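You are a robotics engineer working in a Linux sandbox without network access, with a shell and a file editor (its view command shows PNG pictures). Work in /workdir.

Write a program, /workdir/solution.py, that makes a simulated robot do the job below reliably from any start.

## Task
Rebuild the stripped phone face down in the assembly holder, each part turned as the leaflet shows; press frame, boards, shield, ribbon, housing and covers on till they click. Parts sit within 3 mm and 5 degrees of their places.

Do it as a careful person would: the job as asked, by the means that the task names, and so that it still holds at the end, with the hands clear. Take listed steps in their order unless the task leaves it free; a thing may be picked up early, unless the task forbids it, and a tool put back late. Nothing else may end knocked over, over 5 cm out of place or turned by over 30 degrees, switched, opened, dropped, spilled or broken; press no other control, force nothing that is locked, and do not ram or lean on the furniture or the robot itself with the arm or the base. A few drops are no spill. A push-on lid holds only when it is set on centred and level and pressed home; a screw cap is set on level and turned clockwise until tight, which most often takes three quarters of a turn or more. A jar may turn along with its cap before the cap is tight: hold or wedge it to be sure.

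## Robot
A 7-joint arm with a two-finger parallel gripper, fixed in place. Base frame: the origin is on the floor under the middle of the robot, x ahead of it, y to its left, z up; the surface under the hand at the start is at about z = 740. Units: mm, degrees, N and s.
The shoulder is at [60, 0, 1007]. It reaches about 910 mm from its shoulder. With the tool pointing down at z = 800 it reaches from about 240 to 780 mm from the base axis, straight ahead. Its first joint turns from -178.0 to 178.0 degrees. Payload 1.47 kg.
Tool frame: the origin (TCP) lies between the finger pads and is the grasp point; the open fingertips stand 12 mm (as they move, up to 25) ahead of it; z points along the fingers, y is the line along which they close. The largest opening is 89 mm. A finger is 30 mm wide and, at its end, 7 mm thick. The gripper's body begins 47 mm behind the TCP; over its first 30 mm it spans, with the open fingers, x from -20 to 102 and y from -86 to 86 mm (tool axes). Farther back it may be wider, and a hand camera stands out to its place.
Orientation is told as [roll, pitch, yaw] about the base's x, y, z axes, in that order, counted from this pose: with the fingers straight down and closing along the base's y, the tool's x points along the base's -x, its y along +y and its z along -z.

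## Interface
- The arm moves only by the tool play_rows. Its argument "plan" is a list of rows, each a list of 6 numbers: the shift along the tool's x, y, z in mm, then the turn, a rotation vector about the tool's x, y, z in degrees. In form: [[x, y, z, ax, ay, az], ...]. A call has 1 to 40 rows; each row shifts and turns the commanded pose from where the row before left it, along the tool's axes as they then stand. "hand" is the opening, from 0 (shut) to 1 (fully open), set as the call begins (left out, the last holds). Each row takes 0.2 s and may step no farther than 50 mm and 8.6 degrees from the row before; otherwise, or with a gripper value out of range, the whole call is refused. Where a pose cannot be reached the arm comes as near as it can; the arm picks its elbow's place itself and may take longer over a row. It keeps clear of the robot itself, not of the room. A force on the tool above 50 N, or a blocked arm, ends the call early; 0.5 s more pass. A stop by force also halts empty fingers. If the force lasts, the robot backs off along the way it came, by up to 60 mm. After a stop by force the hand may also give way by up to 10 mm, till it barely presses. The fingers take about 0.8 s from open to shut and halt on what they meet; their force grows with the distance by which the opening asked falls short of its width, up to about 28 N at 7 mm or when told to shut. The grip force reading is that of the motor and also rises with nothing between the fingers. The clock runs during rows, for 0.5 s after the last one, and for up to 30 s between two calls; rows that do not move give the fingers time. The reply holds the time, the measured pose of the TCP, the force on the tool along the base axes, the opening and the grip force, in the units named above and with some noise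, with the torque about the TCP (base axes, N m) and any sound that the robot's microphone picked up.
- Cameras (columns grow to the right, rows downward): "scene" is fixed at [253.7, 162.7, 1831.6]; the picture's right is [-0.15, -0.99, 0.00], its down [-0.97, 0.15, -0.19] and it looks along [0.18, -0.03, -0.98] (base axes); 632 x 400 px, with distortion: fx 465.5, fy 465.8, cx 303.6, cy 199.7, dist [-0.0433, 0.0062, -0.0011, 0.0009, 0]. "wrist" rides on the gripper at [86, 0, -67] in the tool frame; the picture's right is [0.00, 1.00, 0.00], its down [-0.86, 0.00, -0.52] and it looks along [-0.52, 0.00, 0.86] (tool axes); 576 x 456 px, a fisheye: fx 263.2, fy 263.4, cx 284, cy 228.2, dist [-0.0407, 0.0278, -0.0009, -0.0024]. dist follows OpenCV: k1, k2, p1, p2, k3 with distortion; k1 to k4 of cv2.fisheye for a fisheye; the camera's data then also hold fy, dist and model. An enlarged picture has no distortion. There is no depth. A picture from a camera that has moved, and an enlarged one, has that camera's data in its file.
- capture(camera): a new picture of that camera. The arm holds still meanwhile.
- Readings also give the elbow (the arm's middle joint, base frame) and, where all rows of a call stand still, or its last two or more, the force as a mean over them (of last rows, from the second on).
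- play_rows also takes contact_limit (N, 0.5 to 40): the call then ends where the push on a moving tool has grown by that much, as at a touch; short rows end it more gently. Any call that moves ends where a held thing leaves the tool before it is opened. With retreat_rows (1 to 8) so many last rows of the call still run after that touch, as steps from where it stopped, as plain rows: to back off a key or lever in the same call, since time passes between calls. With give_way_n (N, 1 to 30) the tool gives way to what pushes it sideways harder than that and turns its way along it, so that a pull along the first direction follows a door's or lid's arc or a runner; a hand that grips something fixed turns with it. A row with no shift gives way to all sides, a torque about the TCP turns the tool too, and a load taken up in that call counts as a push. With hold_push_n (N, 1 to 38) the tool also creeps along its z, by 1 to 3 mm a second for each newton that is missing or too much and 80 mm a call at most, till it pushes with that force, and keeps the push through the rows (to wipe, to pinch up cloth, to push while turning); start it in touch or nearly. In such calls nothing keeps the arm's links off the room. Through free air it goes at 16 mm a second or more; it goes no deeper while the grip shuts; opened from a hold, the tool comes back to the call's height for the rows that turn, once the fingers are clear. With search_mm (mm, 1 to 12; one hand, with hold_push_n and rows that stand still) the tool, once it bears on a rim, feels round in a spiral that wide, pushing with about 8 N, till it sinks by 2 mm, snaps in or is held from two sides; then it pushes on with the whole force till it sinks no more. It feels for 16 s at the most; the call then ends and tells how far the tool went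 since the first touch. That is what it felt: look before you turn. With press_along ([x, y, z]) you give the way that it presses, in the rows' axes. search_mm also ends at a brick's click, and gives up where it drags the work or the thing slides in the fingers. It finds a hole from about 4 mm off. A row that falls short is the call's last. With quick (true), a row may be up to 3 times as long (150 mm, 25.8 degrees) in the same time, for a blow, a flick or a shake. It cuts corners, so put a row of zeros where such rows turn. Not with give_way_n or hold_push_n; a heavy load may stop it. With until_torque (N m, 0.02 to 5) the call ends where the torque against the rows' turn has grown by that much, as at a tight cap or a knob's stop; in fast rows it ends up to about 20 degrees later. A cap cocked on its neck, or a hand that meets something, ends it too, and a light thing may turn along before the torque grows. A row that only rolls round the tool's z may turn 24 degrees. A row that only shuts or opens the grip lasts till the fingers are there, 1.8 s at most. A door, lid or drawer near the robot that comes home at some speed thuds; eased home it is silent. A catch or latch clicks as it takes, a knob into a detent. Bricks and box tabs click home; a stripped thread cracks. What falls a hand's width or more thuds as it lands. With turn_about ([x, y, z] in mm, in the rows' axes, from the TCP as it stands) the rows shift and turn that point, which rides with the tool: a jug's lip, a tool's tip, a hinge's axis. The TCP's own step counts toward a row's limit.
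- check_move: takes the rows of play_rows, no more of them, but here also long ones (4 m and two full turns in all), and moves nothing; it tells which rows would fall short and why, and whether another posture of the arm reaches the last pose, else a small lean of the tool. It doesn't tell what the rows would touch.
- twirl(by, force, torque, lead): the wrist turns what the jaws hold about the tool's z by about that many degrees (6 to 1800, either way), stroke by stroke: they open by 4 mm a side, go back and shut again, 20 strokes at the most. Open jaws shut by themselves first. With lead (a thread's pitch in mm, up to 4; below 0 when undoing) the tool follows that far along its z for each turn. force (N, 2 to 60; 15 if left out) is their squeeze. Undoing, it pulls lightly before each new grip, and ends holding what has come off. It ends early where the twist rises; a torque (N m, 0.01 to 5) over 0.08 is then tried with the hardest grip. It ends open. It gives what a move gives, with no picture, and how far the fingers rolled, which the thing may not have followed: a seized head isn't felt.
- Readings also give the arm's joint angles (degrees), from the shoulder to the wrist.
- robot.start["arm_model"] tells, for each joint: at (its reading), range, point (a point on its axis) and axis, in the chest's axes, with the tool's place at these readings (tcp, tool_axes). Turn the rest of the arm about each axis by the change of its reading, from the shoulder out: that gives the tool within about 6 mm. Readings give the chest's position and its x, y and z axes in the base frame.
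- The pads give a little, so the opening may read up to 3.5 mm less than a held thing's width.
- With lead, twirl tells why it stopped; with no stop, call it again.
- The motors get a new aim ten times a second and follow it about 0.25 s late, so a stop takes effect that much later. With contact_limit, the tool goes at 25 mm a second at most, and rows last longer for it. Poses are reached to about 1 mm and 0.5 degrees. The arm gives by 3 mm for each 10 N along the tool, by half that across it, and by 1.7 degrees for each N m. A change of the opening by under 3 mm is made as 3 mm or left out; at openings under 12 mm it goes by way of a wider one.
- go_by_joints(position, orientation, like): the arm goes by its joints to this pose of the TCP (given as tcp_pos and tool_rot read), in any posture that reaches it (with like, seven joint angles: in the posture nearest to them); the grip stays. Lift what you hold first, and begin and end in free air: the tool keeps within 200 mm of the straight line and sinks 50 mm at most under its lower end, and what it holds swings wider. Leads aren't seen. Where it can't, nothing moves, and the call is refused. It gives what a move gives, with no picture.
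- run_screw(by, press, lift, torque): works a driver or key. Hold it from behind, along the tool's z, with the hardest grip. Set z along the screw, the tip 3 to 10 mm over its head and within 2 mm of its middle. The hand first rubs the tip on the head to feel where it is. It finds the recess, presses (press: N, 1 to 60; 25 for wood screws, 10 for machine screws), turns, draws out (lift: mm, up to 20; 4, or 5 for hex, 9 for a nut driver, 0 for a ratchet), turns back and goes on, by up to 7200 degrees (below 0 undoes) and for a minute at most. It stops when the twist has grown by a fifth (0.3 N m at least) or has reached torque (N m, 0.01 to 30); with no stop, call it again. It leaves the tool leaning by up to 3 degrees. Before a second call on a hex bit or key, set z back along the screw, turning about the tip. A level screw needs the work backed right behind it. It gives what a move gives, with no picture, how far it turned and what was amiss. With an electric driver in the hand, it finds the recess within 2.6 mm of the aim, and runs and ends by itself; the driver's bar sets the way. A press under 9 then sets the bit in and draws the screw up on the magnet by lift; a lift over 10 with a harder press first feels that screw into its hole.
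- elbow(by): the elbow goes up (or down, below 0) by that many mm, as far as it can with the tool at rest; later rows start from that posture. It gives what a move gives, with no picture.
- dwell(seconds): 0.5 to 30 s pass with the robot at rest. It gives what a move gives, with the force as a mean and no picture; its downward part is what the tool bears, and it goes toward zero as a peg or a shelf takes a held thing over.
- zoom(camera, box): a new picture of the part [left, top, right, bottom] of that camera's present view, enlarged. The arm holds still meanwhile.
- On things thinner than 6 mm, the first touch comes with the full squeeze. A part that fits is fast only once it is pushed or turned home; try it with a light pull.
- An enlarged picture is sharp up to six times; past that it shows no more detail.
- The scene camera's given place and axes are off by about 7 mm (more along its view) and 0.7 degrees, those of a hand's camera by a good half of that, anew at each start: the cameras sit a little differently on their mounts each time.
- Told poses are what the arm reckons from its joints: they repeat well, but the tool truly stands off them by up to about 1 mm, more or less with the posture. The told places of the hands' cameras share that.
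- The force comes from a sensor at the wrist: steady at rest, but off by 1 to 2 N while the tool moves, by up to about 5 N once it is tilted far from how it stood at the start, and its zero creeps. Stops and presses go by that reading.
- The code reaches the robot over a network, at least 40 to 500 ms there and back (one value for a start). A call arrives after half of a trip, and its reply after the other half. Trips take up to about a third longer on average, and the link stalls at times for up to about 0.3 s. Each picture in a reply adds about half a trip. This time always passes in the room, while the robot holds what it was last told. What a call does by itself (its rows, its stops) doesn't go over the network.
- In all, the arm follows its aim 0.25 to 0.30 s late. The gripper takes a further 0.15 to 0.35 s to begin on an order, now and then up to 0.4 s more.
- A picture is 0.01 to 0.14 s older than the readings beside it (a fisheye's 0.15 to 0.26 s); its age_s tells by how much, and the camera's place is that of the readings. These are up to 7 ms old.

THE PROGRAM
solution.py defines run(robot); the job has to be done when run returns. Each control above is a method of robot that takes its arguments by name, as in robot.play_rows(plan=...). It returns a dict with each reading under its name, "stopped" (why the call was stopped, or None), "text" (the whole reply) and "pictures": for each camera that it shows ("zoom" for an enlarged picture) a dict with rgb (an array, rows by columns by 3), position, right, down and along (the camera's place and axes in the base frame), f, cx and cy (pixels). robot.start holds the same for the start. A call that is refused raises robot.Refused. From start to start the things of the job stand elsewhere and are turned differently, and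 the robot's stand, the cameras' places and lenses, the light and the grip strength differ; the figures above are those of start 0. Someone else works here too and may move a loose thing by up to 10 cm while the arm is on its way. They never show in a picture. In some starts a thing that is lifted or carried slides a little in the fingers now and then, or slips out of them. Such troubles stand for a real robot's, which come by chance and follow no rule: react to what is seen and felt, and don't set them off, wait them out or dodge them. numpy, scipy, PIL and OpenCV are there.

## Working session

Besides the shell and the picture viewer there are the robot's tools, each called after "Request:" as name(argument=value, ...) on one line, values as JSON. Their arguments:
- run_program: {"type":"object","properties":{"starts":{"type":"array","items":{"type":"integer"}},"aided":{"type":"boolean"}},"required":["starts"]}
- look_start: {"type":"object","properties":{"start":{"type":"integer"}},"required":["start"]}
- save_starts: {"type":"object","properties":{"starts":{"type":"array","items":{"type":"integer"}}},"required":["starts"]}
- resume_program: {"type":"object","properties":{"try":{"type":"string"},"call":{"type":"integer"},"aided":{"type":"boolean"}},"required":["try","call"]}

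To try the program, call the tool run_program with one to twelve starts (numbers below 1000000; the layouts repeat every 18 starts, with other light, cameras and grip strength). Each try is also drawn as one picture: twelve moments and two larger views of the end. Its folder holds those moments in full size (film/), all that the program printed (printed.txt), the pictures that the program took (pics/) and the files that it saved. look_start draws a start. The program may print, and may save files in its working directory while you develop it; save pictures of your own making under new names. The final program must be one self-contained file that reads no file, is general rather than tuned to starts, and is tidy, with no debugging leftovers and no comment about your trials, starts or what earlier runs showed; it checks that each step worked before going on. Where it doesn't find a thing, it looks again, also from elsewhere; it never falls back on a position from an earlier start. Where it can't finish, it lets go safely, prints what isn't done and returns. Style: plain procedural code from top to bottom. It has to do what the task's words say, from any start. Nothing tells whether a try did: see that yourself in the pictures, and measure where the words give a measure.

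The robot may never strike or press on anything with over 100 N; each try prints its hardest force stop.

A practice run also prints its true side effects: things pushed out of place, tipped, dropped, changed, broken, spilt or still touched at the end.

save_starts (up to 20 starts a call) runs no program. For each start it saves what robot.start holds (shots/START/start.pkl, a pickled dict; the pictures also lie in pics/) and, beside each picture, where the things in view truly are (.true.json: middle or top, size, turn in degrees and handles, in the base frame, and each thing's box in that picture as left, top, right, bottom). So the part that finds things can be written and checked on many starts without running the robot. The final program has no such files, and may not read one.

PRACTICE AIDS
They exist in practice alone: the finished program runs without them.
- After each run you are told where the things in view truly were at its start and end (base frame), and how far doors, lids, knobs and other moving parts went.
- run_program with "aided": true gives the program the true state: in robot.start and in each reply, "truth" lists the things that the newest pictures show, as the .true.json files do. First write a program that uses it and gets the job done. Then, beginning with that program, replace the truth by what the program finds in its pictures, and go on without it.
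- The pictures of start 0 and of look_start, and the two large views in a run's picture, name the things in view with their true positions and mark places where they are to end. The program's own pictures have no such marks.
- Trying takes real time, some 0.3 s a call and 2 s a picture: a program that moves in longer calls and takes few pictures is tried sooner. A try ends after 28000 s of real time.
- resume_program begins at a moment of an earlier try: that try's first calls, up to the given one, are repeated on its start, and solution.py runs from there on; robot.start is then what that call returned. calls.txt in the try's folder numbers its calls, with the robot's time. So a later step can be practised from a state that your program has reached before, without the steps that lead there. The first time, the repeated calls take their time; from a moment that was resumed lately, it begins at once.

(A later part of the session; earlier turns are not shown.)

```bash
cd /workdir; sed -n 1,380p src/f_handle.py
```

```text
# ---------------------------------------------------------------- getting about

def reachable(job, hand, opening=FULL_OPENING):
    """Whether the arm reaches a pose without flipping its wrist, and clear of the leaflet."""
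    _, radius, twist = polar(hand)
    wrist = polar(hand @ pose(z=190))[1]
    return (min(radius, wrist) > 215 and wrist < 716 and radius - wrist < 0.3 * (wrist - 130) and abs(twist) < 150
            and clear_of_leaflet(job, hand, opening))


def low_points(hand):
    """The points on the gripper's body, its camera and the wrist that wouldn't clear the holder's pins."""
    points = apply(hand, np.vstack([corners(np.arange(-88, 89, 22), (-21, 103), (47, 77)),
                                    corners((-40, 0, 40), [-40], np.arange(110, 260, 20))]))
    return points[points[:, 2] < TABLE + 34]


def untangle(job):
    """Takes up the usual posture again, high over the table, where the arm has wound itself out of it."""
    bearing, joints = polar(job.hand)[0], job.reply["joint angles"]
    if joints[5] < 5 or max(abs(joints[0] - bearing), abs(joints[2]), abs(joints[4])) > 75:
        move(job, raised(job.aim, 100))
        move(job, from_polar(bearing, 480, polar(job.aim)[2], TABLE + 330))
        take_posture(job, bearing)
        job.log("UNTANGLE", joints, job.reply["joint angles"])


def travel(job, target, **options):
    """Goes to the target by way of a height that clears the holder's pins, and round the leaflet."""
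    if job.grip is None:
        untangle(job)
    height = max(TABLE + 68, min(job.aim[2, 3], target[2, 3]))
    start, end = (at_height(frame, max(frame[2, 3], height)) for frame in (job.aim, target))
    stops = [start, end]
    middle = (np.array(polar(start)) + polar(end)) / 2
    for inward in (40, 80, 120, 160):
        if all(clear_of_leaflet(job, frame) for a, b in zip(stops, stops[1:]) for frame in path(a, b, 20, 8)[1:-1]):
            break
        stops = [start, from_polar(middle[0], np.clip(middle[1] - inward, 260, 690), middle[2], height), end]
    stops = stops[int(start[2, 3] == job.aim[2, 3]):] + [target] * int(end[2, 3] != target[2, 3])
    if not move(job, *stops, rest=4, **options):
        return False
    drift = inverse(job.aim) @ job.hand
    job.aim = job.aim @ nudge(np.r_[0.6 * drift[:3, 3], 0.3 * turn_of(drift)])
    return True


def rise(job, by):
    return move(job, raised(job.aim, by), step=6, rest=0)


def settle(job, target, point, tolerance):
    """Brings a point that rides with the hand onto its place, to a tolerance in x, y, z and yaw.

    The arm halts up to half a millimetre off and skips smaller steps, so it goes out and back
    along each axis that is off, and comes down afresh, till the readings agree.
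    """
    tilt = inverse(level(target)) @ target
    for attempt in range(24):
        error = np.r_[apply(target, point) - apply(job.hand, point), wrap(yaw_of(target) - yaw_of(job.hand))]
        off = np.abs(error) > np.array(tolerance) * (1 + attempt / 20)
        if not off.any():
            break
        x, y, z, yaw = np.r_[job.aim[:3, 3], yaw_of(job.aim)] + off * error * np.where(np.abs(error) > 0.8, 1, 0.25)
        swing = 2.2 + attempt * 0.37 % 0.9
        dx, dy, _, turn = off * swing * (-1) ** attempt
        stops = [pose(x + dx, y + dy, z + swing, yaw + turn / 2), pose(x, y, z + swing, yaw), pose(x, y, z, yaw)]
        if not move(job, *[stop @ tilt for stop in stops], rest=0):
            return False
    job.log("settle", attempt, error)
    return True


def set_opening(job, opening):
    return move(job, rest=5, opening=opening)


# ---------------------------------------------------------------- room for the fingers

def seat_of(job, stage):
    return job.phone @ stage.seat


def loose_parts(job, name):
    """The other parts that are still to be fitted, with their likeliest poses."""
    return [(other.part, job.guesses[other.part.name][0]) for other in STAGES
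            if other.part.name != name and other not in job.placed and job.guesses.get(other.part.name)]


def obstacles(job, stage):
    """The things, with their poses, that the fingers have to miss when they handle a part."""
    fitted = [(other.part, seat_of(job, other)) for other in job.placed]
    return [(HOLDER, job.holder)] + fitted + job.pedestals + loose_parts(job, stage.part.name)


def map_ground(job, thing, frame):
    """Notes where the table is bare round a part that lies on it. Anywhere else a rest may stand."""
    plane = at_height(level(frame), TABLE + REST_HEIGHT / 2)
    job.ground = plane, np.zeros((2 * GROUND_REACH + 1,) * 2, bool)
    if frame[2, 3] - skew(thing, frame) - thing.size[2] < TABLE + REST_HEIGHT - 1.5:
        bare, seen = np.any([table_map(job, [view], plane, GROUND_REACH, 1) for view in job.views], 0)
        bare = np.where(seen, bare, table_map(job, overviews(job), plane, GROUND_REACH, 1)[0])
        cells = np.moveaxis(np.indices(bare.shape)[::-1], 0, 2) - GROUND_REACH
        own = depth_inside(thing.outlines[0], cells) > -1.5 - 0.6 * thing.size[2]
        job.ground = plane, cv2.medianBlur((bare | own).astype(np.uint8), 5) > 0


def heights(job, things, points):
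    """The height of the tallest thing at each point."""
    plane, bare = job.ground
    columns, rows, _ = np.clip(apply(inverse(plane), points) + GROUND_REACH + 0.5, 0, 2 * GROUND_REACH).astype(int).T
    tallest = TABLE + REST_HEIGHT * ~bare[rows, columns]
    for thing, frame in things:
        if np.linalg.norm(points[:, :2] - frame[:2, 3], axis=1).min() < np.linalg.norm(thing.size[:2]) / 2:
            local, height = apply(inverse(level(frame)), points), np.full(len(points), -np.inf)
            for outline in thing.outlines + thing.studs:
                height[depth_inside(outline, local) > 0] = outline.z if outline.colour else -np.inf
            tallest = np.maximum(tallest, frame[2, 3] + height)
    return tallest


def footprint(tips, width, opening, length=32):
    """Points under the fingertips, as they move between width and opening."""
    across = np.arange(width / 2 - 0.2, opening / 2 + 8, 0.7)
    return apply(tips, corners(np.r_[-across, across], np.linspace(-length / 2, length / 2, 27), [0]))


def room_under(job, things, tips, width, opening):
    """How far the fingertips can sink from a pose before they, or the knuckles beside them, meet something."""
    knuckles = footprint(tips @ pose(z=KNUCKLE_HEIGHT), width + 14, opening + 20, 26)
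    points = np.vstack([footprint(tips, width, opening), knuckles])
    return (points[:, 2] - heights(job, things, points)).min()


def release_opening(width):
    return max(width + 3.5, 12.2)


def stances(length):
    """Ways to stand the fingers along a part: their shift and lean, and what speaks against each.

    Leaning a little, their corner bites on a thin part. Leaning more, the hand reaches farther.
    """
    limit, edge = max(14, length // 2 - 18), length // 2 - 3
    return ([(shift, 0, 0.06 * abs(shift) + 0.6 * max(0, abs(shift) - limit + 6)) for shift in np.arange(-limit, limit + 1)]
            + [(12.5 + spot, 12, 12 + 0.15 * abs(spot)) for spot in np.arange(-edge, edge + 1, 2)]
            + [(13, lean, lean) for lean in (20, 35, 45)])


def grips(job, stage, seen):
    """The ways to take a part that was seen at this pose, the best first.

    Each has the fingertips' pose in the part's frame and the width between them, and tells whether
    the part can be set onto its seat in that grip. The squeeze rights a small part that is tilted.
    """
    thing, things, seat = stage.part, obstacles(job, stage), seat_of(job, stage)
    frame = level(seen) if is_small(thing) else seen
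    options = []
    for turn in (0, 180, 90, 270):
        width, length = thing.size[:2][::1 if turn % 180 == 0 else -1]
        slope = abs((inverse(frame) @ seen @ pose(yaw=turn))[2, 1])
        for shift, lean, cost in stances(length) if width < 75 else ():
            tips = pose(yaw=turn) @ pose(0, shift - 15, pitch=lean) @ pose(0, 15)
            depth = min(stage.depth, room_under(job, things, frame @ tips, width, width + 7) - 0.3)
            tips = raised(tips, -depth)
            hand = tips @ pose(z=lead(width))
            if (depth < (min(2.2, thing.size[2] - 1.5) if lean else 2.2) or len(low_points(frame @ hand))
                    or not reachable(job, frame @ hand, width + 7)):
                continue
            lift = 0.5 - room_under(job, things, seat @ tips, width, release_opening(width))
            direct = lean < 15 and lift < 8.5 and reachable(job, seat @ hand)
            failures = sum(8 + 22 * (apart(failed.frame @ failed.tips, frame @ tips) < 8)
                           for failed in job.failed_grips if failed.lean == lean)
            cost += ((max(lift, 0) if direct else 20) + 2 * (stage.depth - depth) + (0, 1, 2, 1)[turn // 90]
                     + 40 * slope + failures)
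            options.append(SimpleNamespace(frame=frame, tips=tips, width=width, depth=depth, lean=lean, lift=lift,
                                           direct=direct, cost=cost))
    return sorted(options, key=lambda option: option.cost)


# ---------------------------------------------------------------- looking at a part

def look_at(job, thing, frame, margin):
    half = thing.size[:2] / 2 + margin
    return look(job, apply(frame, corners((-half[0], half[0]), (-half[1], half[1]), [0])))


def crossing(job, views, frames):
    """The point nearest to the lines of sight from the cameras through these poses."""
    normal, right = np.zeros((3, 3)), np.zeros(3)
    for view, frame in zip(views, frames):
        ray = frame[:3, 3] - camera_pose(job, view)[:3, 3]
        across = np.eye(3) - np.outer(ray, ray) / (ray @ ray)
        normal, right = normal + across, right + across @ frame[:3, 3]
    return np.linalg.solve(normal + 1e-4 * np.eye(3), right + 1e-4 * frames[-1][:3, 3])


def view_from(job, thing, frame, margin, height, twists):
    """A picture of a thing from over it, at the first twist of the hand that will do, or None."""
    bearing, radius, _ = polar(frame)
    foot = from_polar(bearing, max(radius, 245), 0, max(frame[2, 3], TABLE + 16))
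    foot = foot @ pose(pitch=np.clip((radius - 690) / 4, 0, 35))
    for higher in (0, 40, 80):
        for twist in twists:
            hand = foot @ pose(z=height + higher, yaw=twist)
            if reachable(job, hand) and travel(job, hand, opening=FULL_OPENING):
                return look_at(job, thing, frame, margin)
    return None


def upright(job, thing, frame):
    """Of the poses in which a part looks the same, the one that is turned most like the phone."""
    turn = yaw_of(frame) - yaw_of(job.phone)
    return frame @ pose(yaw=wrap(turn, thing.period) - turn)


def is_small(thing):
    return thing.size.max() < 20


def shows_marks(job, views, thing, frame):
    """Whether the marks on a part's top show, as they don't where it lies upside down."""
    marks = thing.outlines[1:]
    return not marks or refine(job, views, marks, frame, (0.3, 0.3, 0.3, 0.2, 0.2, 0.5), 0.4)[1] > 0.42


def sight(job, thing, guess, reach, swing):
    """Measures a part near a guess, from two sides. Returns its pose, or None where it isn't there."""
    guess = upright(job, thing, guess)
    twist = np.clip(polar(guess)[2], -80, 80)
    side = -1 if twist > 0 else 1
    views, frames, best = [], [], 0.0
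    for height, turns in ((65, (70, -70, 110)), (50, (0, -30, -60))):
        view = view_from(job, thing, guess, max(reach, 19), height, twist + side * np.array(turns))
        if view is None:
            return None
        score, guess = spot(job, view, thing, level(guess), reach, swing)
        job.log("spot", thing.name, score, guess)
        if score < 0.1:
            return None
        views.append(view)
        frames.append(guess)
        reach, swing, best = min(reach, 14), min(swing, 10), max(best, score)
    guess[:3, 3] = crossing(job, views, frames)
    frames = [spot(job, view, thing, guess, 1.8, 3)[1] for view in views]
    guess = frames[1]
    guess[:3, 3] = crossing(job, views, frames)
    frame, share = measure(job, views, thing, guess)
    job.log("sight", thing.name, best, share, frame, views=views, frame=frame, thing=thing)
    within_other = any(covers(other, place, frame[:3, 3]) and frame[2, 3] - thing.size[2] < place[2, 3] - 2.5
                       for other, place in loose_parts(job, thing.name) if area(other) > 2 * area(thing))
    least_score, least_share = (0.33, 0.64) if is_small(thing) else (0.2, 0.5)
    if best < least_score or share < least_share or within_other or not shows_marks(job, views, thing, frame):
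        return None
    job.views = views
    map_ground(job, thing, frame)
    return upright(job, thing, frame)


def see_held(job, stage, held, spread):
    """Measures how a part sits in the hand, which may differ from held by spread (mm along y and z).

    Returns its pose in the hand's frame, or None.
    """
    thing = stage.part
    view = look_at(job, thing, job.hand @ held, 7)
    guess, eye = view.hand @ held, camera_pose(job, view)[:3, 3]
    ray = apply(inverse(view.hand), spot(job, view, thing, guess, 5, 2)[1][:3, 3]) - apply(inverse(view.hand), eye)
    fixed = 1 + np.argmin(spread)
    found = held.copy()
    found[:3, 3] = apply(inverse(view.hand), eye) + ray * (held[fixed, 3] - apply(inverse(view.hand), eye)[fixed]) / ray[fixed]
    along = np.abs(held[:3, :3].T @ np.r_[1, spread])
    fits = [refine(job, [view], thing.outlines, view.hand @ start, (*along, 1.5, 1.5, 0.3)) for start in (held, found)]
    frame, share = max(fits, key=lambda fit: fit[1])
    job.log("held", thing.name, fits[0][1], fits[1][1], inverse(view.hand) @ frame, views=[view], frame=frame, thing=thing)
    return inverse(view.hand) @ frame if share > 0.5 else None


def find_phone(job, stage, views, place):
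    """Where the phone lies in these pictures, by the thing on which a part (now at place) is aligned."""
    stack = [(HOLDER, pose(z=-PAD_HEIGHT))] + [(other.part, other.seat) for other in job.placed]
    first = [thing.name for thing, _ in stack].index(stage.on.name)
    views = [altered(view, free=view.free.copy()) for view in views]
    for thing, frame in [(thing, job.phone @ seat) for thing, seat in stack[first + 1:]] + [(stage.part, place)]:
        half = thing.size[:2] / 2 + 0.9
        for view in views:
            blot(job, view, frame, (-half[0], half[0]), (-half[1], half[1]), (-thing.size[2], 0.3))
    guess, spread = job.phone @ stack[first][1], (1, 1, 0.02, 0.02, 0.02, 0.3)
    fits = [refine(job, views, stage.on.outlines, guess @ pose(*start), spread)
            for start in corners((0, -1.2, 1.2), (0, -1.2, 1.2), [0])]
    frame, share = max(fits, key=lambda fit: fit[1] - 0.02 * apart(fit[0], guess))
    job.log("base", stage.on.name, fits[0][1], share, inverse(guess) @ frame)
    return frame @ inverse(stack[first][1]) if share > 0.4 else job.phone


def inspect(job, stage, frame):
    """Measures a part near its seat anew, also with each of the last pictures lined up with the phone."""
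    job.phone = find_phone(job, stage, job.views, frame)
    lined_up = [altered(view, told=job.phone @ inverse(find_phone(job, stage, [view], frame)) @ view.told)
                for view in job.views]
    plain, closer = (measure(job, views, stage.part, frame) for views in (job.views, lined_up))
    job.log("inspect", plain[1], inverse(seat_of(job, stage)) @ plain[0], closer[1], inverse(seat_of(job, stage)) @ closer[0])
    return upright(job, stage.part, (closer if closer[1] > plain[1] - 0.03 else plain)[0])


# ---------------------------------------------------------------- handling a part

def reach_down(job, hand, grip):
    """Lowers the open fingers round a part, for a thin one till they touch the ground. Returns whether they got there."""
    tips = (hand @ pose(z=-lead(grip.width)))[2, 3]
    if not travel(job, raised(hand, max(8 + grip.depth, TABLE + 34 - tips)), opening=grip.width + 7):
        return False
    if grip.depth < 3:
        move(job, raised(hand, 6), step=6, rest=2, contact_limit=3.0)
        touch(job, raised(hand, -3), 3.0)
        job.log("PINCH", job.hand[2, 3] - hand[2, 3], grip.depth)
        return job.hand[2, 3] < hand[2, 3] + grip.depth + 2
    stop = touch(job, hand, 2.0, 3.0)
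    short = 0.0 if stop is None else max(0.0, stop + 0.5 - hand[2, 3])
    if short: job.log("SHORT", short, grip.depth)
    if grip.depth - short < 2.0:
        return grip.lean > 0 and grip.depth - short > 0
    return settle(job, raised(hand, short), (0, 0, -lead(grip.width)), (0.7, 0.9, 0.25, 9))


def pick(job, stage, grip):
    """Takes a part by its sides. Returns its pose in the hand's frame, or None."""
    job.log("grip", grip.tips, grip.direct, grip.cost)
    frame = grip.frame
    hand = frame @ grip.tips @ pose(-job.midline, 0, lead(grip.width))
    if reach_down(job, hand, grip):
        set_opening(job, max(grip.width - 12, 0))
        job.log("gripped", job.opening, job.reply["finger_force"], job.reply["ft_force"])
        held = inverse(at_height(hand, job.hand[2, 3])) @ frame if is_holding(job, grip) else None
        if held is not None and grip.direct:
            held = see_held(job, stage, held, (3, 0.05))
        if held is not None:
            job.grip = grip
            on_pedestal = abs(frame[2, 3] - stage.part.size[2] - TABLE - PEDESTAL_HEIGHT) < 1.5
            if is_small(stage.part) and on_pedestal and not lies_on_something(job, stage, frame):
                job.pedestals.append((stage.part, at_height(frame, TABLE + PEDESTAL_HEIGHT)))
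            return held
        set_opening(job, grip.width + 7)
    job.log("NOPICK", job.reply["stopped"])
    job.failed_grips.append(grip)
    rise(job, 15)
    return None


def is_holding(job, grip):
    return grip.width - 4.5 < job.opening < grip.width + 2.5


def let_go(job):
    set_opening(job, release_opening(job.grip.width))
    job.grip = None
    rise(job, 18)


def carry(job, stage, held, target):
    """Takes the held part to a pose of the hand. Where it slips out, notes where to look for it."""
    if move(job, raised(job.aim, 8), step=4, rest=0) and travel(job, target, step=35):
        return True
    job.guesses[stage.part.name] = [at_height(level(job.hand @ held), TABLE + 12)]
    move(job, rest=5)
    job.log("LOST", stage.part.name, job.hand, job.opening)
    if is_holding(job, job.grip):
        raise Trouble(f"the arm was stopped while it carried the {stage.part.name}")
    job.grip = None
    return False


def hand_at_seat(job, stage, held):
    lean = pose(pitch=job.grip.lean)
    return level(seat_of(job, stage)) @ inverse(level(lean @ held)) @ lean


def place(job, stage, held):
```

```bash
cd /workdir; sed -n 381,735p src/f_handle.py
```

```text
    """Sets the held part onto its seat and lets go."""
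    between_pins = stage.on is HOLDER
    if not carry(job, stage, held, raised(hand_at_seat(job, stage, held) @ pose(0, 0 if between_pins else -14), 24)):
        return
    seen = see_held(job, stage, held, (0.05, 3))
    if seen is not None:
        if abs(seen[2, 3] - held[2, 3]) > 0.5: job.log("SLID", stage.part.name, inverse(held) @ seen)
        held, job.midline = seen, seen[0, 3]
    view = look_at(job, stage.part, seat_of(job, stage), 30 if between_pins else 22)
    job.phone = find_phone(job, stage, [view], view.hand @ held)
    seat = level(seat_of(job, stage))
    deeper = held[2, 3] + lead(job.grip.width) - inverse(job.grip.tips)[2, 3]
    lift = max(job.grip.lift + deeper, 1.5 if stage.press else 0.4)
    over = raised(hand_at_seat(job, stage, held), lift)
    entry = max(3, 15 - lift) if between_pins else 3
    slack = 0.3 if between_pins else 0.15
    if (move(job, raised(over, entry + 8), raised(over, entry), rest=0)
            and settle(job, raised(over, entry), held[:3, 3], (slack, slack, 0.3, 12 / stage.part.size[1]))):
        touch(job, raised(job.aim, -entry), 2.0, 2.0)
    job.log("down", bool(job.reply["stopped"]), inverse(seat) @ job.hand @ held, job.reply["ft_force"])
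    let_go(job)
    job.guesses[stage.part.name] = [seat]


def free_spot(job, thing, hand):
    """A pose for a part on the bare table near the holder that the hand, placed like this to it, can reach."""
    half, scale = 560, 0.25
    plane = at_height(level(job.holder), TABLE)
    bare, _ = table_map(job, overviews(job), plane, half, scale)
    room = cv2.distanceTransform(np.pad(bare, 1).astype(np.uint8), cv2.DIST_L2, 5)[1:-1, 1:-1] / scale
    radius = np.linalg.norm(thing.size[:2]) / 2
    rows, columns = np.nonzero(room > radius + 9)
    x, y = columns / scale - half, rows / scale - half
    low = low_points(pose(z=TABLE + thing.size[2]) @ hand)

    def body_is_clear(place):
        points = apply(place, low)
        cells = np.clip((apply(inverse(plane), points)[:, 1::-1] + half) * scale, 0, len(room) - 1).astype(int)
        return not any(table_margin(job, point) > 10 for point in points[room[tuple(cells.T)] < 4])

    for index in np.argsort(np.hypot(x, y) - 20 * np.minimum(room[rows, columns] - radius, 35)):
        place = plane @ pose(x[index], y[index], thing.size[2])
        if (280 < polar(place)[1] < 660 and all(apart(place, other) > 45 for _, other in loose_parts(job, thing.name))
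                and all(reachable(job, place @ pose(z=20, yaw=turn)) for turn in (-70, 0, 70))):
            for turn in (0, 90, -90, 180):
                if reachable(job, place @ pose(yaw=turn) @ hand) and body_is_clear(place @ pose(yaw=turn)):
                    return place @ pose(yaw=turn)
    raise Trouble("there is no room on the table")


def set_aside(job, stage, held, lean=0.0):
    """Puts the held part down on the table. Let go with a lean, it tips onto its back."""
    hand = inverse(held) @ pose(0, -15, -lead(job.grip.width), pitch=lean) @ pose(0, 15, lead(job.grip.width))
    target = free_spot(job, stage.part, hand)
    if carry(job, stage, held, raised(target @ inverse(held), 30)):
        move(job, raised(target @ hand, 30), raised(target @ hand, 8), step=10)
        touch(job, raised(target @ hand, -8))
        job.log("aside", stage.part.name, target, job.hand @ held)
        let_go(job)
        job.guesses[stage.part.name] = [target]


def shut_hand(job, tips):
    """A pose of the hand, either way round, that has its shut fingertips at this pose, or None."""
    hands = [tips @ pose(yaw=turn) @ pose(-job.midline, 0, lead(0)) for turn in (0, 180)]
    return next((hand for hand in hands if reachable(job, hand, 0)), None)


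def lower_onto(job, tips):
    """Sets the shut fingertips onto what lies at this pose. Returns whether they met it."""
    hand = shut_hand(job, tips)
    if hand is None or not travel(job, raised(hand, max(8, TABLE + 34 - tips[2, 3])), opening=0):
        return False
    return touch(job, raised(hand, -7)) is not None


def lift_off(job):
    """Leaves a push upward, and takes up the commanded pose where the push has left it."""
    move(job, raised(job.aim, 30), step=6, rest=4)
    job.aim = job.hand.copy()


def drag(job, tips, start, end):
    """Drags a part from one pose to another, under the shut fingertips."""
    if lower_onto(job, tips):
        job.log("touched", job.hand[2, 3] - lead(job.opening) - tips[2, 3])
        move(job, at_height(level(end), start[2, 3]) @ inverse(level(start)) @ job.aim,
             step=1.0, turn=2.0, rest=0, hold_push_n=3.0)
        job.log("dragged", job.hand[2, 3] - lead(job.opening) - tips[2, 3], job.reply["ft_force"])
    lift_off(job)


def drag_clear(job, stage, frame):
    """Drags a part out of a tight place, if it can to where the fingers can take it."""
    thing, things, options = stage.part, obstacles(job, stage), []
    top, foot = frame[2, 3] + skew(thing, frame), frame[2, 3] - skew(thing, frame) - thing.size[2]
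    body = apply(frame, corners(*[np.linspace(-half, half, 7) for half in thing.size[:2] / 2], [0]))
    for distance in (8, 12, 16, 22, 35, 55, 90):
        for heading in range(0, 360, 15):
            way = pose(*frame[:2, 3], top, yaw_of(job.holder) + heading)
            shift = pose(*way[:2, 1] * distance)
            fingers = heights(job, things, apply(way, corners(np.arange(-7.5, 8), np.arange(-2, distance + 29), [0])))
            knuckles = corners(np.arange(-18, 19), np.arange(26), [0])
            hindered = knuckles[heights(job, things, apply(way, knuckles)) > top + KNUCKLE_HEIGHT, 1].max(initial=0)
            ground = heights(job, things, np.vstack([body + way[:3, 1] * far for far in np.arange(distance, 2, -3)]))
            tried = sum(np.allclose(other[:2, :2], way[:2, :2], atol=0.5) for other in job.drags)
            cost = (hindered + 0.3 * abs(distance - 16) + 40 * max(0, fingers.max() - top + 1) + 20 * tried
                    + 150 * np.mean(ground > foot + 2.5))
            if shut_hand(job, way @ pose(0, 13)) is not None:
                options.append((cost, way, at_height(shift @ level(frame), ground[:len(body)].max() + thing.size[2])))
    if not options:
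        raise Trouble(f"the {thing.name} lies out of reach")
    options.sort(key=lambda option: option[0])
    roomy = (option for option in options[:40] if option[0] < options[0][0] + 40
             and any(grip.depth > min(4, thing.size[2] - 1) for grip in grips(job, stage, option[2])))
    cost, way, target = next(roomy, options[0])
    job.log("drag?", cost, options[0][0], inverse(job.holder) @ way, inverse(job.holder) @ target)
    job.drags.append(way)
    drag(job, way @ pose(0, 13), frame, target)
    job.guesses[thing.name] = [target]


def clips_due(job, stage):
    return sum(bool(other.press) for other in job.placed + [stage])


def press(job, stage, frame):
    """Pushes a part home with the shut fingers, harder by steps till it snaps.

    The arm gives outward under a load, so the push is aimed a little toward the shoulder.
    """
    for x, y in stage.press:
        if job.clips < clips_due(job, stage) and lower_onto(job, level(frame) @ pose(x, y)):
            bearing = np.radians(polar(job.hand)[0])
            way = (job.aim @ HAND_TO_TOOL)[:3, :3].T @ [-0.32 * np.cos(bearing), -0.32 * np.sin(bearing), -0.95]
            for force in (14, 17, 21, 27, 38):
                move(job, rest=9, hold_push_n=force, press_along=way.tolist())
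                job.log("press", force, job.reply.get("heard"), inverse(seat_of(job, stage)) @ job.hand @ pose(z=-lead(0)), job.reply["ft_force"])
                if "snap" in (job.reply.get("heard") or ""):
                    break
            lift_off(job)


# ---------------------------------------------------------------- parts that are astray

def way_up(job, thing, frame, turn):
    """Of a block's two poses, the one in which the part's top faces along y, or None."""
    for way in (level(frame), level(frame) @ pose(yaw=180)):
        face = way @ pose(0, thing.size[2] / 2, -thing.size[1 - turn // 90] / 2, pitch=-90) @ pose(yaw=turn)
        view = view_from(job, thing, face, 6, 25, polar(way)[2] + np.array([0, 35, -35]))
        if view: job.log("face", spot(job, view, thing, face, 1.8, 3)[0], way, views=[view], frame=face, thing=thing)
        if view and spot(job, view, thing, face, 1.8, 3)[0] > 0.4:
            return way
    return None


def turn_up(job, stage):
    """Looks for a small part that lies on its side or upside down, and tips it a quarter turn onward."""
    thing = stage.part
    width, length, height = thing.size
    lies = [((width, height, length), 0), ((length, height, width), 90)][:1 if width == length else 2]
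    for size, turn in lies + [((max(width, length), min(width, length), height), None)]:
        block = part(thing.name, thing.outlines[0].colour, size, thing.outlines[0].radius if turn is None else 0.3, 180, [])
        for score, guess in candidates(job, block, TABLE + 3 + size[2], 2):
            job.log("side?", turn, score, guess)
            for _ in range(5 if score > 0.3 else 0):
                frame = sight(job, block, guess, 14, 25)
                if frame is not None and turn is not None:
                    frame = way_up(job, thing, frame, turn)
                if frame is None:
                    break
                job.guesses[thing.name] = [frame]
                if tip_over(job, altered(stage, part=block), frame, turn is None):
                    return
                guess = job.guesses[thing.name][0]


def tip_over(job, stage, frame, either_way):
    """Takes a block at the fingers' far corner and lets it go leaning, or else moves it into the open.

    Returns whether it was tipped.
    """
    options = grips(job, stage, frame)
    if not options:
        drag_clear(job, stage, frame)
        return False
    corner = [grip for grip in options if grip.lean == 0 and grip.depth > min(5, stage.part.size[2] - 1)
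              and grip.tips[1, 1] * grip.tips[1, 3] > 12.5 and (either_way or grip.tips[1, 1] > 0)]
    grip = corner[0] if corner else options[0]
    grip.direct = False
    held = pick(job, stage, grip)
    if held is not None:
        topples = np.degrees(np.arctan2(*stage.part.size[1:]))
        set_aside(job, stage, held, np.clip(topples + 10, 55, 74) if corner else 0.0)
    return held is not None and bool(corner)


def look_near(job, thing, last):
    """Looks for a part round the place where it was last seen."""
    plane = at_height(level(last), TABLE + 5 + thing.size[2])
    view = view_from(job, thing, plane, 125, 190, (0, 70, -70, 110, -110))
    if view is not None:
        hide_leaflet(job, [view])
        list_guesses(job, thing, search(job, [view], thing, plane, 125, 180, search_scale(thing), 3))


def check_guesses(job, thing):
    """The pose of a part at the first of its likely places that bears a close look, or None."""
    for guess in job.guesses[thing.name]:
        frame = sight(job, thing, guess, 22, 25)
        if frame is not None:
            job.guesses[thing.name] = [frame]
            return frame
    return None


def locate(job, stage):
    """Finds a part where it was last seen or near there, or else looks over the table anew."""
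    thing = stage.part
    for offset in (8, 24, 16, 0, None):
        last = job.guesses[thing.name][:1]
        frame = check_guesses(job, thing)
        if frame is None and last:
            look_near(job, thing, last[0])
            frame = check_guesses(job, thing)
        if frame is None and offset is not None:
            look_round(job, [thing], offset)
            frame = check_guesses(job, thing)
        if frame is not None:
            return frame
        job.guesses[thing.name] = []
        if is_small(thing) and offset is not None:
            turn_up(job, stage)
    raise Trouble(f"the {thing.name} wasn't found")


def lies_on_something(job, stage, frame):
    things = [(HOLDER, job.holder)] + loose_parts(job, stage.part.name)
    return any(covers(thing, place, frame[:3, 3], 3) for thing, place in things if area(thing) > area(stage.part))


def shift(job, stage, frame, to_seat):
    """Takes a part to its seat, or else to a spot on the table where it is easier to grip."""
    options = grips(job, stage, frame)
    if not options:
        return drag_clear(job, stage, frame)
    held = pick(job, stage, options[0])
    if held is not None and to_seat and options[0].direct:
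        place(job, stage, held)
    elif held is not None:
        set_aside(job, stage, held)


def clear_strays(job):
    """Takes small parts that lie on the holder or on other parts out of the way."""
    for stage in STAGES:
        name = stage.part.name
        if is_small(stage.part) and (job.scores[name] < 0.3 or lies_on_something(job, stage, job.guesses[name][0])):
            for _ in range(6):
                frame = locate(job, stage)
                job.log("stray", name, frame, inverse(job.holder) @ frame, lies_on_something(job, stage, frame))
                if not lies_on_something(job, stage, frame):
                    break
                shift(job, stage, frame, False)
            else:
                raise Trouble(f"the {name} couldn't be taken out of the way")


# ---------------------------------------------------------------- fitting a part

def skew(thing, frame):
    """How much higher a part's highest corner lies than its middle."""
    return np.abs(frame[2, :2]) @ thing.size[:2] / 2


def prod(job, stage, frame):
    """Pushes a part that rides on its pocket's rim toward its low side, with the corner of the leaning fingers.

    Returns whether there was room for that.
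    """
    thing, things, seat = stage.part, obstacles(job, stage), seat_of(job, stage)
    uphill = pose(*frame[:3, 3], np.degrees(np.arctan2(frame[0, 2], -frame[1, 2])))
    edge = np.abs(uphill[:3, 1] @ frame[:3, :2]) @ thing.size[:2] / 2
    needed = (frame @ pose(z=-thing.size[2]) - seat)[:3, 3] @ uphill[:3, 1]
    options = []
    for aside in (0, -2, 2, -4, 4):
        start, end = (uphill @ pose(aside, edge + y, 0, pitch=20) @ pose(0, 15) for y in (4.5, 0.5 - max(needed, 1)))
        depth = min(3.0, *(room_under(job, things, tips, 0, 0) - 0.3 for tips in (start, end)))
        hands = [shut_hand(job, raised(tips, -depth)) for tips in (start, end)]
        if depth + skew(thing, frame) > 1.5 and all(hand is not None for hand in hands):
            options.append((0.1 * abs(aside) - depth, hands))
    job.log("prod", edge, needed, [o[0] for o in options])
    if not options:
        return False
    start, end = min(options, key=lambda option: option[0])[1]
    if travel(job, raised(start, 18), opening=0):
        touch(job, start, 2.0, 3.0)
        job.log("prod down", inverse(start) @ job.hand, bool(job.reply["stopped"]))
        touch(job, at_height(end, job.aim[2, 3]), 3.0, 1.0)
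        job.log("prod end", inverse(end) @ job.hand, bool(job.reply["stopped"]), job.reply["ft_force"])
    lift_off(job)
    return True


def coax(job, stage, frame):
    """Slides a part that has just missed its seat onto it; one that is tilted, by its high edge toward its low side."""
    thing, seat, things = stage.part, seat_of(job, stage), obstacles(job, stage)
    way, anchor = seat[:2, 3] - (frame @ pose(z=-thing.size[2]))[:2, 3], level(frame)
    if skew(thing, frame) > 0.6:
        downhill = frame[:2, 2] / np.linalg.norm(frame[:2, 2])
        way, anchor = way + 1.5 * downhill, pose(*-5 * downhill) @ anchor
    way *= 1 + 0.6 / max(np.linalg.norm(way), 0.3)

    def cost(tips):
        room = min(room_under(job, things, at_height(place, seat[2, 3] + 0.5), 0, 0) for place in (tips, pose(*way) @ tips))
        return max(0.5 - room, 0) + 0.05 * apart(tips, anchor) + 50 * (shut_hand(job, tips) is None)

    tips = min((anchor @ pose(yaw=turn) @ pose(x, y)
                for turn in (0, 90) for x in (0, -3, 3) for y in range(-10, 11, 2)), key=cost)
    job.log("coax", way, inverse(level(frame)) @ tips, cost(tips))
    drag(job, tips, frame, pose(*(frame[:2, 3] + way), 0, yaw_of(seat)))


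def install(job, stage):
    """Brings a part onto its seat and presses it home, with a look after each step."""
    name, presses = stage.part.name, 0
    job.failed_grips, job.drags = [], []
    for attempt in range(10):
        frame = locate(job, stage)
        if apart(frame, seat_of(job, stage)) < 6:
            frame = inspect(job, stage, frame)
        off = inverse(seat_of(job, stage)) @ frame
        distance, turn, proud = np.hypot(*off[:2, 3]), abs(yaw_of(off)), off[2, 3]
        if distance < 6: job.log("placed", name, attempt, off, job.clips - clips_due(job, stage), TRUTH(job, stage))
        in_line = distance < 1.2 and turn < 4 and skew(stage.part, off) < (1.6 if stage.press else 0.6)
        loose = stage.press and job.clips < clips_due(job, stage) and presses < 3
        if in_line and not loose and proud < (2.0 if stage.press else 1.2):
            break
        if in_line and loose and proud < 3:
            press(job, stage, frame)
            presses += 1
        elif distance < 5 and turn < 20 and not (attempt == 4 and grips(job, stage, frame)):
            if not (is_small(stage.part) and skew(stage.part, off) > 0.6 and attempt % 3 < 2 and prod(job, stage, frame)):
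                coax(job, stage, frame)
        else:
            shift(job, stage, frame, True)
    else:
        raise Trouble(f"the {name} couldn't be seated")
    if job.clips < clips_due(job, stage):
        print(f"The {name} lies flush, but no click was heard.")
        job.log("NOTE no click")
    if stage.part is FRAME:
        job.phone = frame @ inverse(stage.seat)
    job.clips = clips_due(job, stage)
    job.placed.append(stage)
```

```bash
cd /workdir; cat work/ly.py; cat work/sm.py; cat work/ed.py; cat work/t_drop.py work/t_cfg.py; cat work/ov.py; cat work/resume.py; cat work/t_go.py
```

```text
import sys;sys.path.insert(0,'/workdir/work')
from ov import *
import re,time
cases=[]
for d in sorted(glob.glob('/workdir/runs/038_*')):
    for l in open(d+'/log.txt'):
        m=re.search(r'LANDED ([a-z ]+) TRUE tilt (\d+) z \[(\S+), (\S+)\] yaw (\S+) at \[\s*(\S+)\s+(\S+?)\s*\] #(\d+)',l)
        if m and int(m.group(2))>15 and BY[m.group(1)].size.max()<50: cases.append((d.split('/')[-1],m.group(1),*map(float,m.groups()[1:7]),int(m.group(8))))
def lies(thing):
    width, length, height = thing.size
    L = [((width, height, length), 0), ((length, height, width), 90)][:1 if width == length else 2]
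    return [(part(thing.name, thing.outlines[0].colour, size, thing.outlines[0].radius if turn is None else 0.3, 180, []),turn) for size,turn in L+[((max(width, length), min(width, length), height), None)]]
if __name__=='__main__':
  for run,name,tilt,z0,z1,yaw,x,y,n in cases:
    job=loadjob(run,'strays');d=pickle.load(open(f'/workdir/runs/{run}/v{n:03d}.pkl','rb'));view=SimpleNamespace(**d['views'][0])
    true=apply(job.holder,[x,y,0]);true[2]=z1
    eye=camera_pose(job,view)[:3,3];out=[]
    for block,turn in [(BY[name],'up')]+(lies(BY[name]) if is_small(BY[name]) else []):
        z=TABLE+8+block.size[2];plane=pose(*view.hand[:2,3],z,yaw_of(view.hand))
        p=eye+(true-eye)*(z-eye[2])/(true[2]-eye[2])
        ms=search(job,[view],block,plane,125,180,search_scale(block),10)
        r=[i for i,(s,f) in enumerate(ms) if np.hypot(*(f[:2,3]-p[:2]))<7]
        out.append('%s:%s(%.2f|%.2f)'%(turn,r[0] if r else '-',ms[r[0]][0] if r else 0,ms[0][0]))
    print(run[4:],n,name,tilt,z0,z1,'%.0f'%np.hypot(*(true[:2]-view.hand[:2,3])),' '.join(out))
"""compact summary of runs: only what is out of the ordinary"""
import sys,glob,re
for d in sorted(sum((glob.glob('/workdir/runs/'+a+'*') if '_' not in a else glob.glob('/workdir/runs/'+a) for a in sys.argv[1:]),[])):
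    L=[l for l in open(d+'/log.txt').read().split('\n') if l and not re.search(r"TEXT \['(stops so far[^']*|heard: snap)'(, 'heard: snap')?\]",l)]
    snaps=[l for l in L if ' SNAP ' in l and 'survey' not in l and 'strays' not in l]
    print('==',d.split('/')[-1],len(snaps),'parts', L[-1][:11]);n=0
    for l in L:
        m=re.search(r' placed ([a-z ]+) (\d) \((\S+) (\S+) (\S+) \| (\S+) \| (\S+) (\S+)\)',l)
        if m:
            x,y,z,yaw,p,r=map(float,m.groups()[2:]);pr=m.group(1) in('frame','large board','small board','shield','ribbon','housing','back plate','lens cover')
            odd=max(abs(x),abs(y))>.9 or abs(yaw)>2.5 or max(abs(p),abs(r))>2 or z>(2.3 if pr else .9) or int(m.group(2))>1+pr
        else: odd=re.search(r'FAIL|DROPPED|LANDED|PINCH|FLIP|LOST|SLID|NOPICK|SHORT|coax|touched|press 38 None|aside|stray |side\?|face |TEXT|NOTE|guesses.*[^)]\]',l) or ('guesses' in l and int(l.split()[1])>75)
        if odd:
            n+=1
            if n<=int(__import__('os').environ.get('N',22)): print(re.sub(r'stopped in row.*as much as was asked.*','touch',l)[:175 if 'FAIL' in l else 135] if 'FAIL' not in l else l[:16]+l[-110:])
import glob
def sub(a,b,n=1):
    hits=[f for f in sorted(glob.glob('/workdir/src/*.py')) if a in open(f).read()]
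    assert len(hits)==1,(hits,a)
    s=open(hits[0]).read()
    assert n!=1 or s.count(a)==1,(s.count(a),a)
    open(hits[0],'w').write(s.replace(a,b))
def func(name,new):
    """replace a whole top-level function"""
    import re
    hits=[f for f in sorted(glob.glob('/workdir/src/*.py')) if re.search(r'^def %s\('%name,open(f).read(),re.M)]
    assert len(hits)==1,(hits,name)
    s=open(hits[0]).read()
    i=re.search(r'^def %s\('%name,s,re.M).start()
    m=re.search(r'\n\n\n(?=\S)',s[i:])
    j=i+m.start() if m else len(s.rstrip('\n'))
    if new.strip(): s=s[:i]+new.strip('\n')+s[j:]
    else: s=s[:i-3]+s[j:]
    open(hits[0],'w').write(s)
_carry, _locate = carry, locate
_D = dict(due=False, rng=None, after=False)
def carry(job, stage, held, target):
    if not _D['due']:
        return _carry(job, stage, held, target)
    _D['due'] = False; _D['after'] = True
    move(job, raised(job.aim, 8), step=4, rest=0)
    h = TABLE + 68
    a, b = at_height(job.aim, max(h, job.aim[2, 3])), at_height(target, max(h, target[2, 3]))
    P = path(a, b, 5, 100); n = len(P)
    k = int(min(n - 1, _D['rng'].uniform(0, 26)))
    move(job, a, P[k], step=35, rest=0)
    move(job, P[min(n - 1, k + 14)], step=35, rest=1, opening=job.grip.width + 8)
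    job.guesses[stage.part.name] = [at_height(level(job.hand @ held), TABLE + 12)]
    job.log("DROPPED", stage.part.name, k * 5)
    job.grip = None
    return False
def locate(job, stage):
    try:
        if _D['after']:
            last = job.guesses[stage.part.name][0]
            view = view_from(job, stage.part, last, 125, 190, (0, 70, -70, 110, -110))
            if view: LOG('LANDED', stage.part.name, TRUTH(job, stage), views=[view], frame=None, thing=stage.part)
        return _locate(job, stage)
    finally:
        _D['after'] = False
def flip(job, stage):
    thing = stage.part; w, l, h = thing.size
    turn = 0 if w >= l else 90
    block = part(thing.name, thing.outlines[0].colour, (max(w, l), min(w, l), h), .5, 180, [])
    for _ in range(4):
        frame = level(locate(job, stage)) @ pose(yaw=turn)
        if tip_over(job, altered(stage, part=block), frame, True): break
    side = part(thing.name, thing.outlines[0].colour, (max(w, l), h, min(w, l)), .3, 180, [])
    for _ in range(4):
        frame = sight(job, side, job.guesses[thing.name][0], 16, 25)
        LOG('FLIP1', thing.name, frame, TRUTH(job, stage))
        if frame is None: return
        frame = way_up(job, thing, frame, -turn if turn else 0) if turn == 0 else way_up(job, thing, frame, 90)
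        if frame is None: return
        job.guesses[thing.name] = [frame]
        if tip_over(job, altered(stage, part=side), frame @ pose(yaw=180), False): break
    _D['after'] = True
    frame = locate(job, stage)
    LOG('FLIP2', thing.name, frame, TRUTH(job, stage))
def run(robot):
    try: _run(robot)
    except Exception: LOG('FAIL outer', traceback.format_exc()[-300:].replace('\n', ' '))
def _run(robot):
    job = _L['job'] = begin(Spy(robot)); me = start_id(robot)
    rng = _D['rng'] = np.random.default_rng(me + SEED)
    try:
        survey(job); snapshot(job, 'survey')
        clear_strays(job); snapshot(job, 'strays')
    except Exception:
        return LOG('FAIL', traceback.format_exc()[-400:].replace('\n', ' '))
    for stage in STAGES:
        try:
            if me in FLIPS:
                if stage.part in FLIPS[me]: flip(job, stage)
                continue
            _D['due'] = (STAGES.index(stage) + me + SEED) % 2 == 0
            install(job, stage); snapshot(job, stage.part.name)
        except Exception:
            LOG('FAIL', stage.part.name, TRUTH(job, stage), traceback.format_exc()[-300:].replace('\n', ' '))
            if job.grip: let_go(job)
            job.guesses[stage.part.name] = []
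            if stage.part in (SCREEN, FRAME, LARGE_BOARD): return
            job.clips = clips_due(job, stage); job.placed.append(stage)
            if stage.part is HOUSING: return
SEED = 0
FLIPS = {0: (SELFIE_CAMERA, JACK), 6: (LARGE_CAMERA, EAR_SPEAKER)}
import sys;sys.path.insert(0,'/workdir/work')
from dbg import *
def loadjob(r,name='survey'):
    job=SimpleNamespace(**pickle.load(open(glob.glob(f'/workdir/runs/{r}/job_{name}.pkl')[0],'rb')));job.log=lambda*a,**k:None
    job.placed=[s for s in STAGES if s.part.name in job.placed];return job
if __name__=='__main__':
    job=loadjob(sys.argv[1]);views=[v for s in job.sectors.values() for v in s]
    c,_,_=plan_view(job,views,at_height(level(job.holder),757)@pose(float(sys.argv[2]),float(sys.argv[3])),(float(sys.argv[4]),float(sys.argv[5])),float(sys.argv[6]))
    cv2.imwrite('/workdir/work/t.png',c[::-1,:,::-1])
"""usage: resume.py RUN NAME  -> writes work/t_state.py with the job state embedded"""
import sys,pickle,base64,zlib
sys.path.insert(0,'/workdir/work')
run,name=sys.argv[1:3]
d=pickle.load(open(f'/workdir/runs/{run}/job_{name}.pkl','rb'))
d['sectors']={b:[] for b in d['sectors']}
import numpy as np
d.setdefault('clips',0);d['fisheye']=dict(d['fisheye']);d['fisheye']['rgb']=np.zeros_like(d['fisheye']['rgb'])
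open('/workdir/work/t_state.py','w').write('\nimport base64,zlib\n_STATE=pickle.loads(zlib.decompress(base64.b64decode(%r)))\n'%base64.b64encode(zlib.compress(pickle.dumps(d))).decode()+'''
def restore(robot):
    job = _L['job'] = SimpleNamespace(robot=Spy(robot), log=LOG, **_STATE)
    job.placed = [s for s in STAGES if s.part.name in job.placed]
    note(job, robot.start)
    return job
''')
for l in open(f'/workdir/runs/{run}/log.txt'):
    if 'SNAP '+name.replace('_',' ') in l: print(l)
def run(robot):
    job = restore(robot)
    try:
        for stage in STAGES:
            if stage not in job.placed:
                install(job, stage); snapshot(job, stage.part.name)
    except Exception:
        LOG(traceback.format_exc()[-600:])
```

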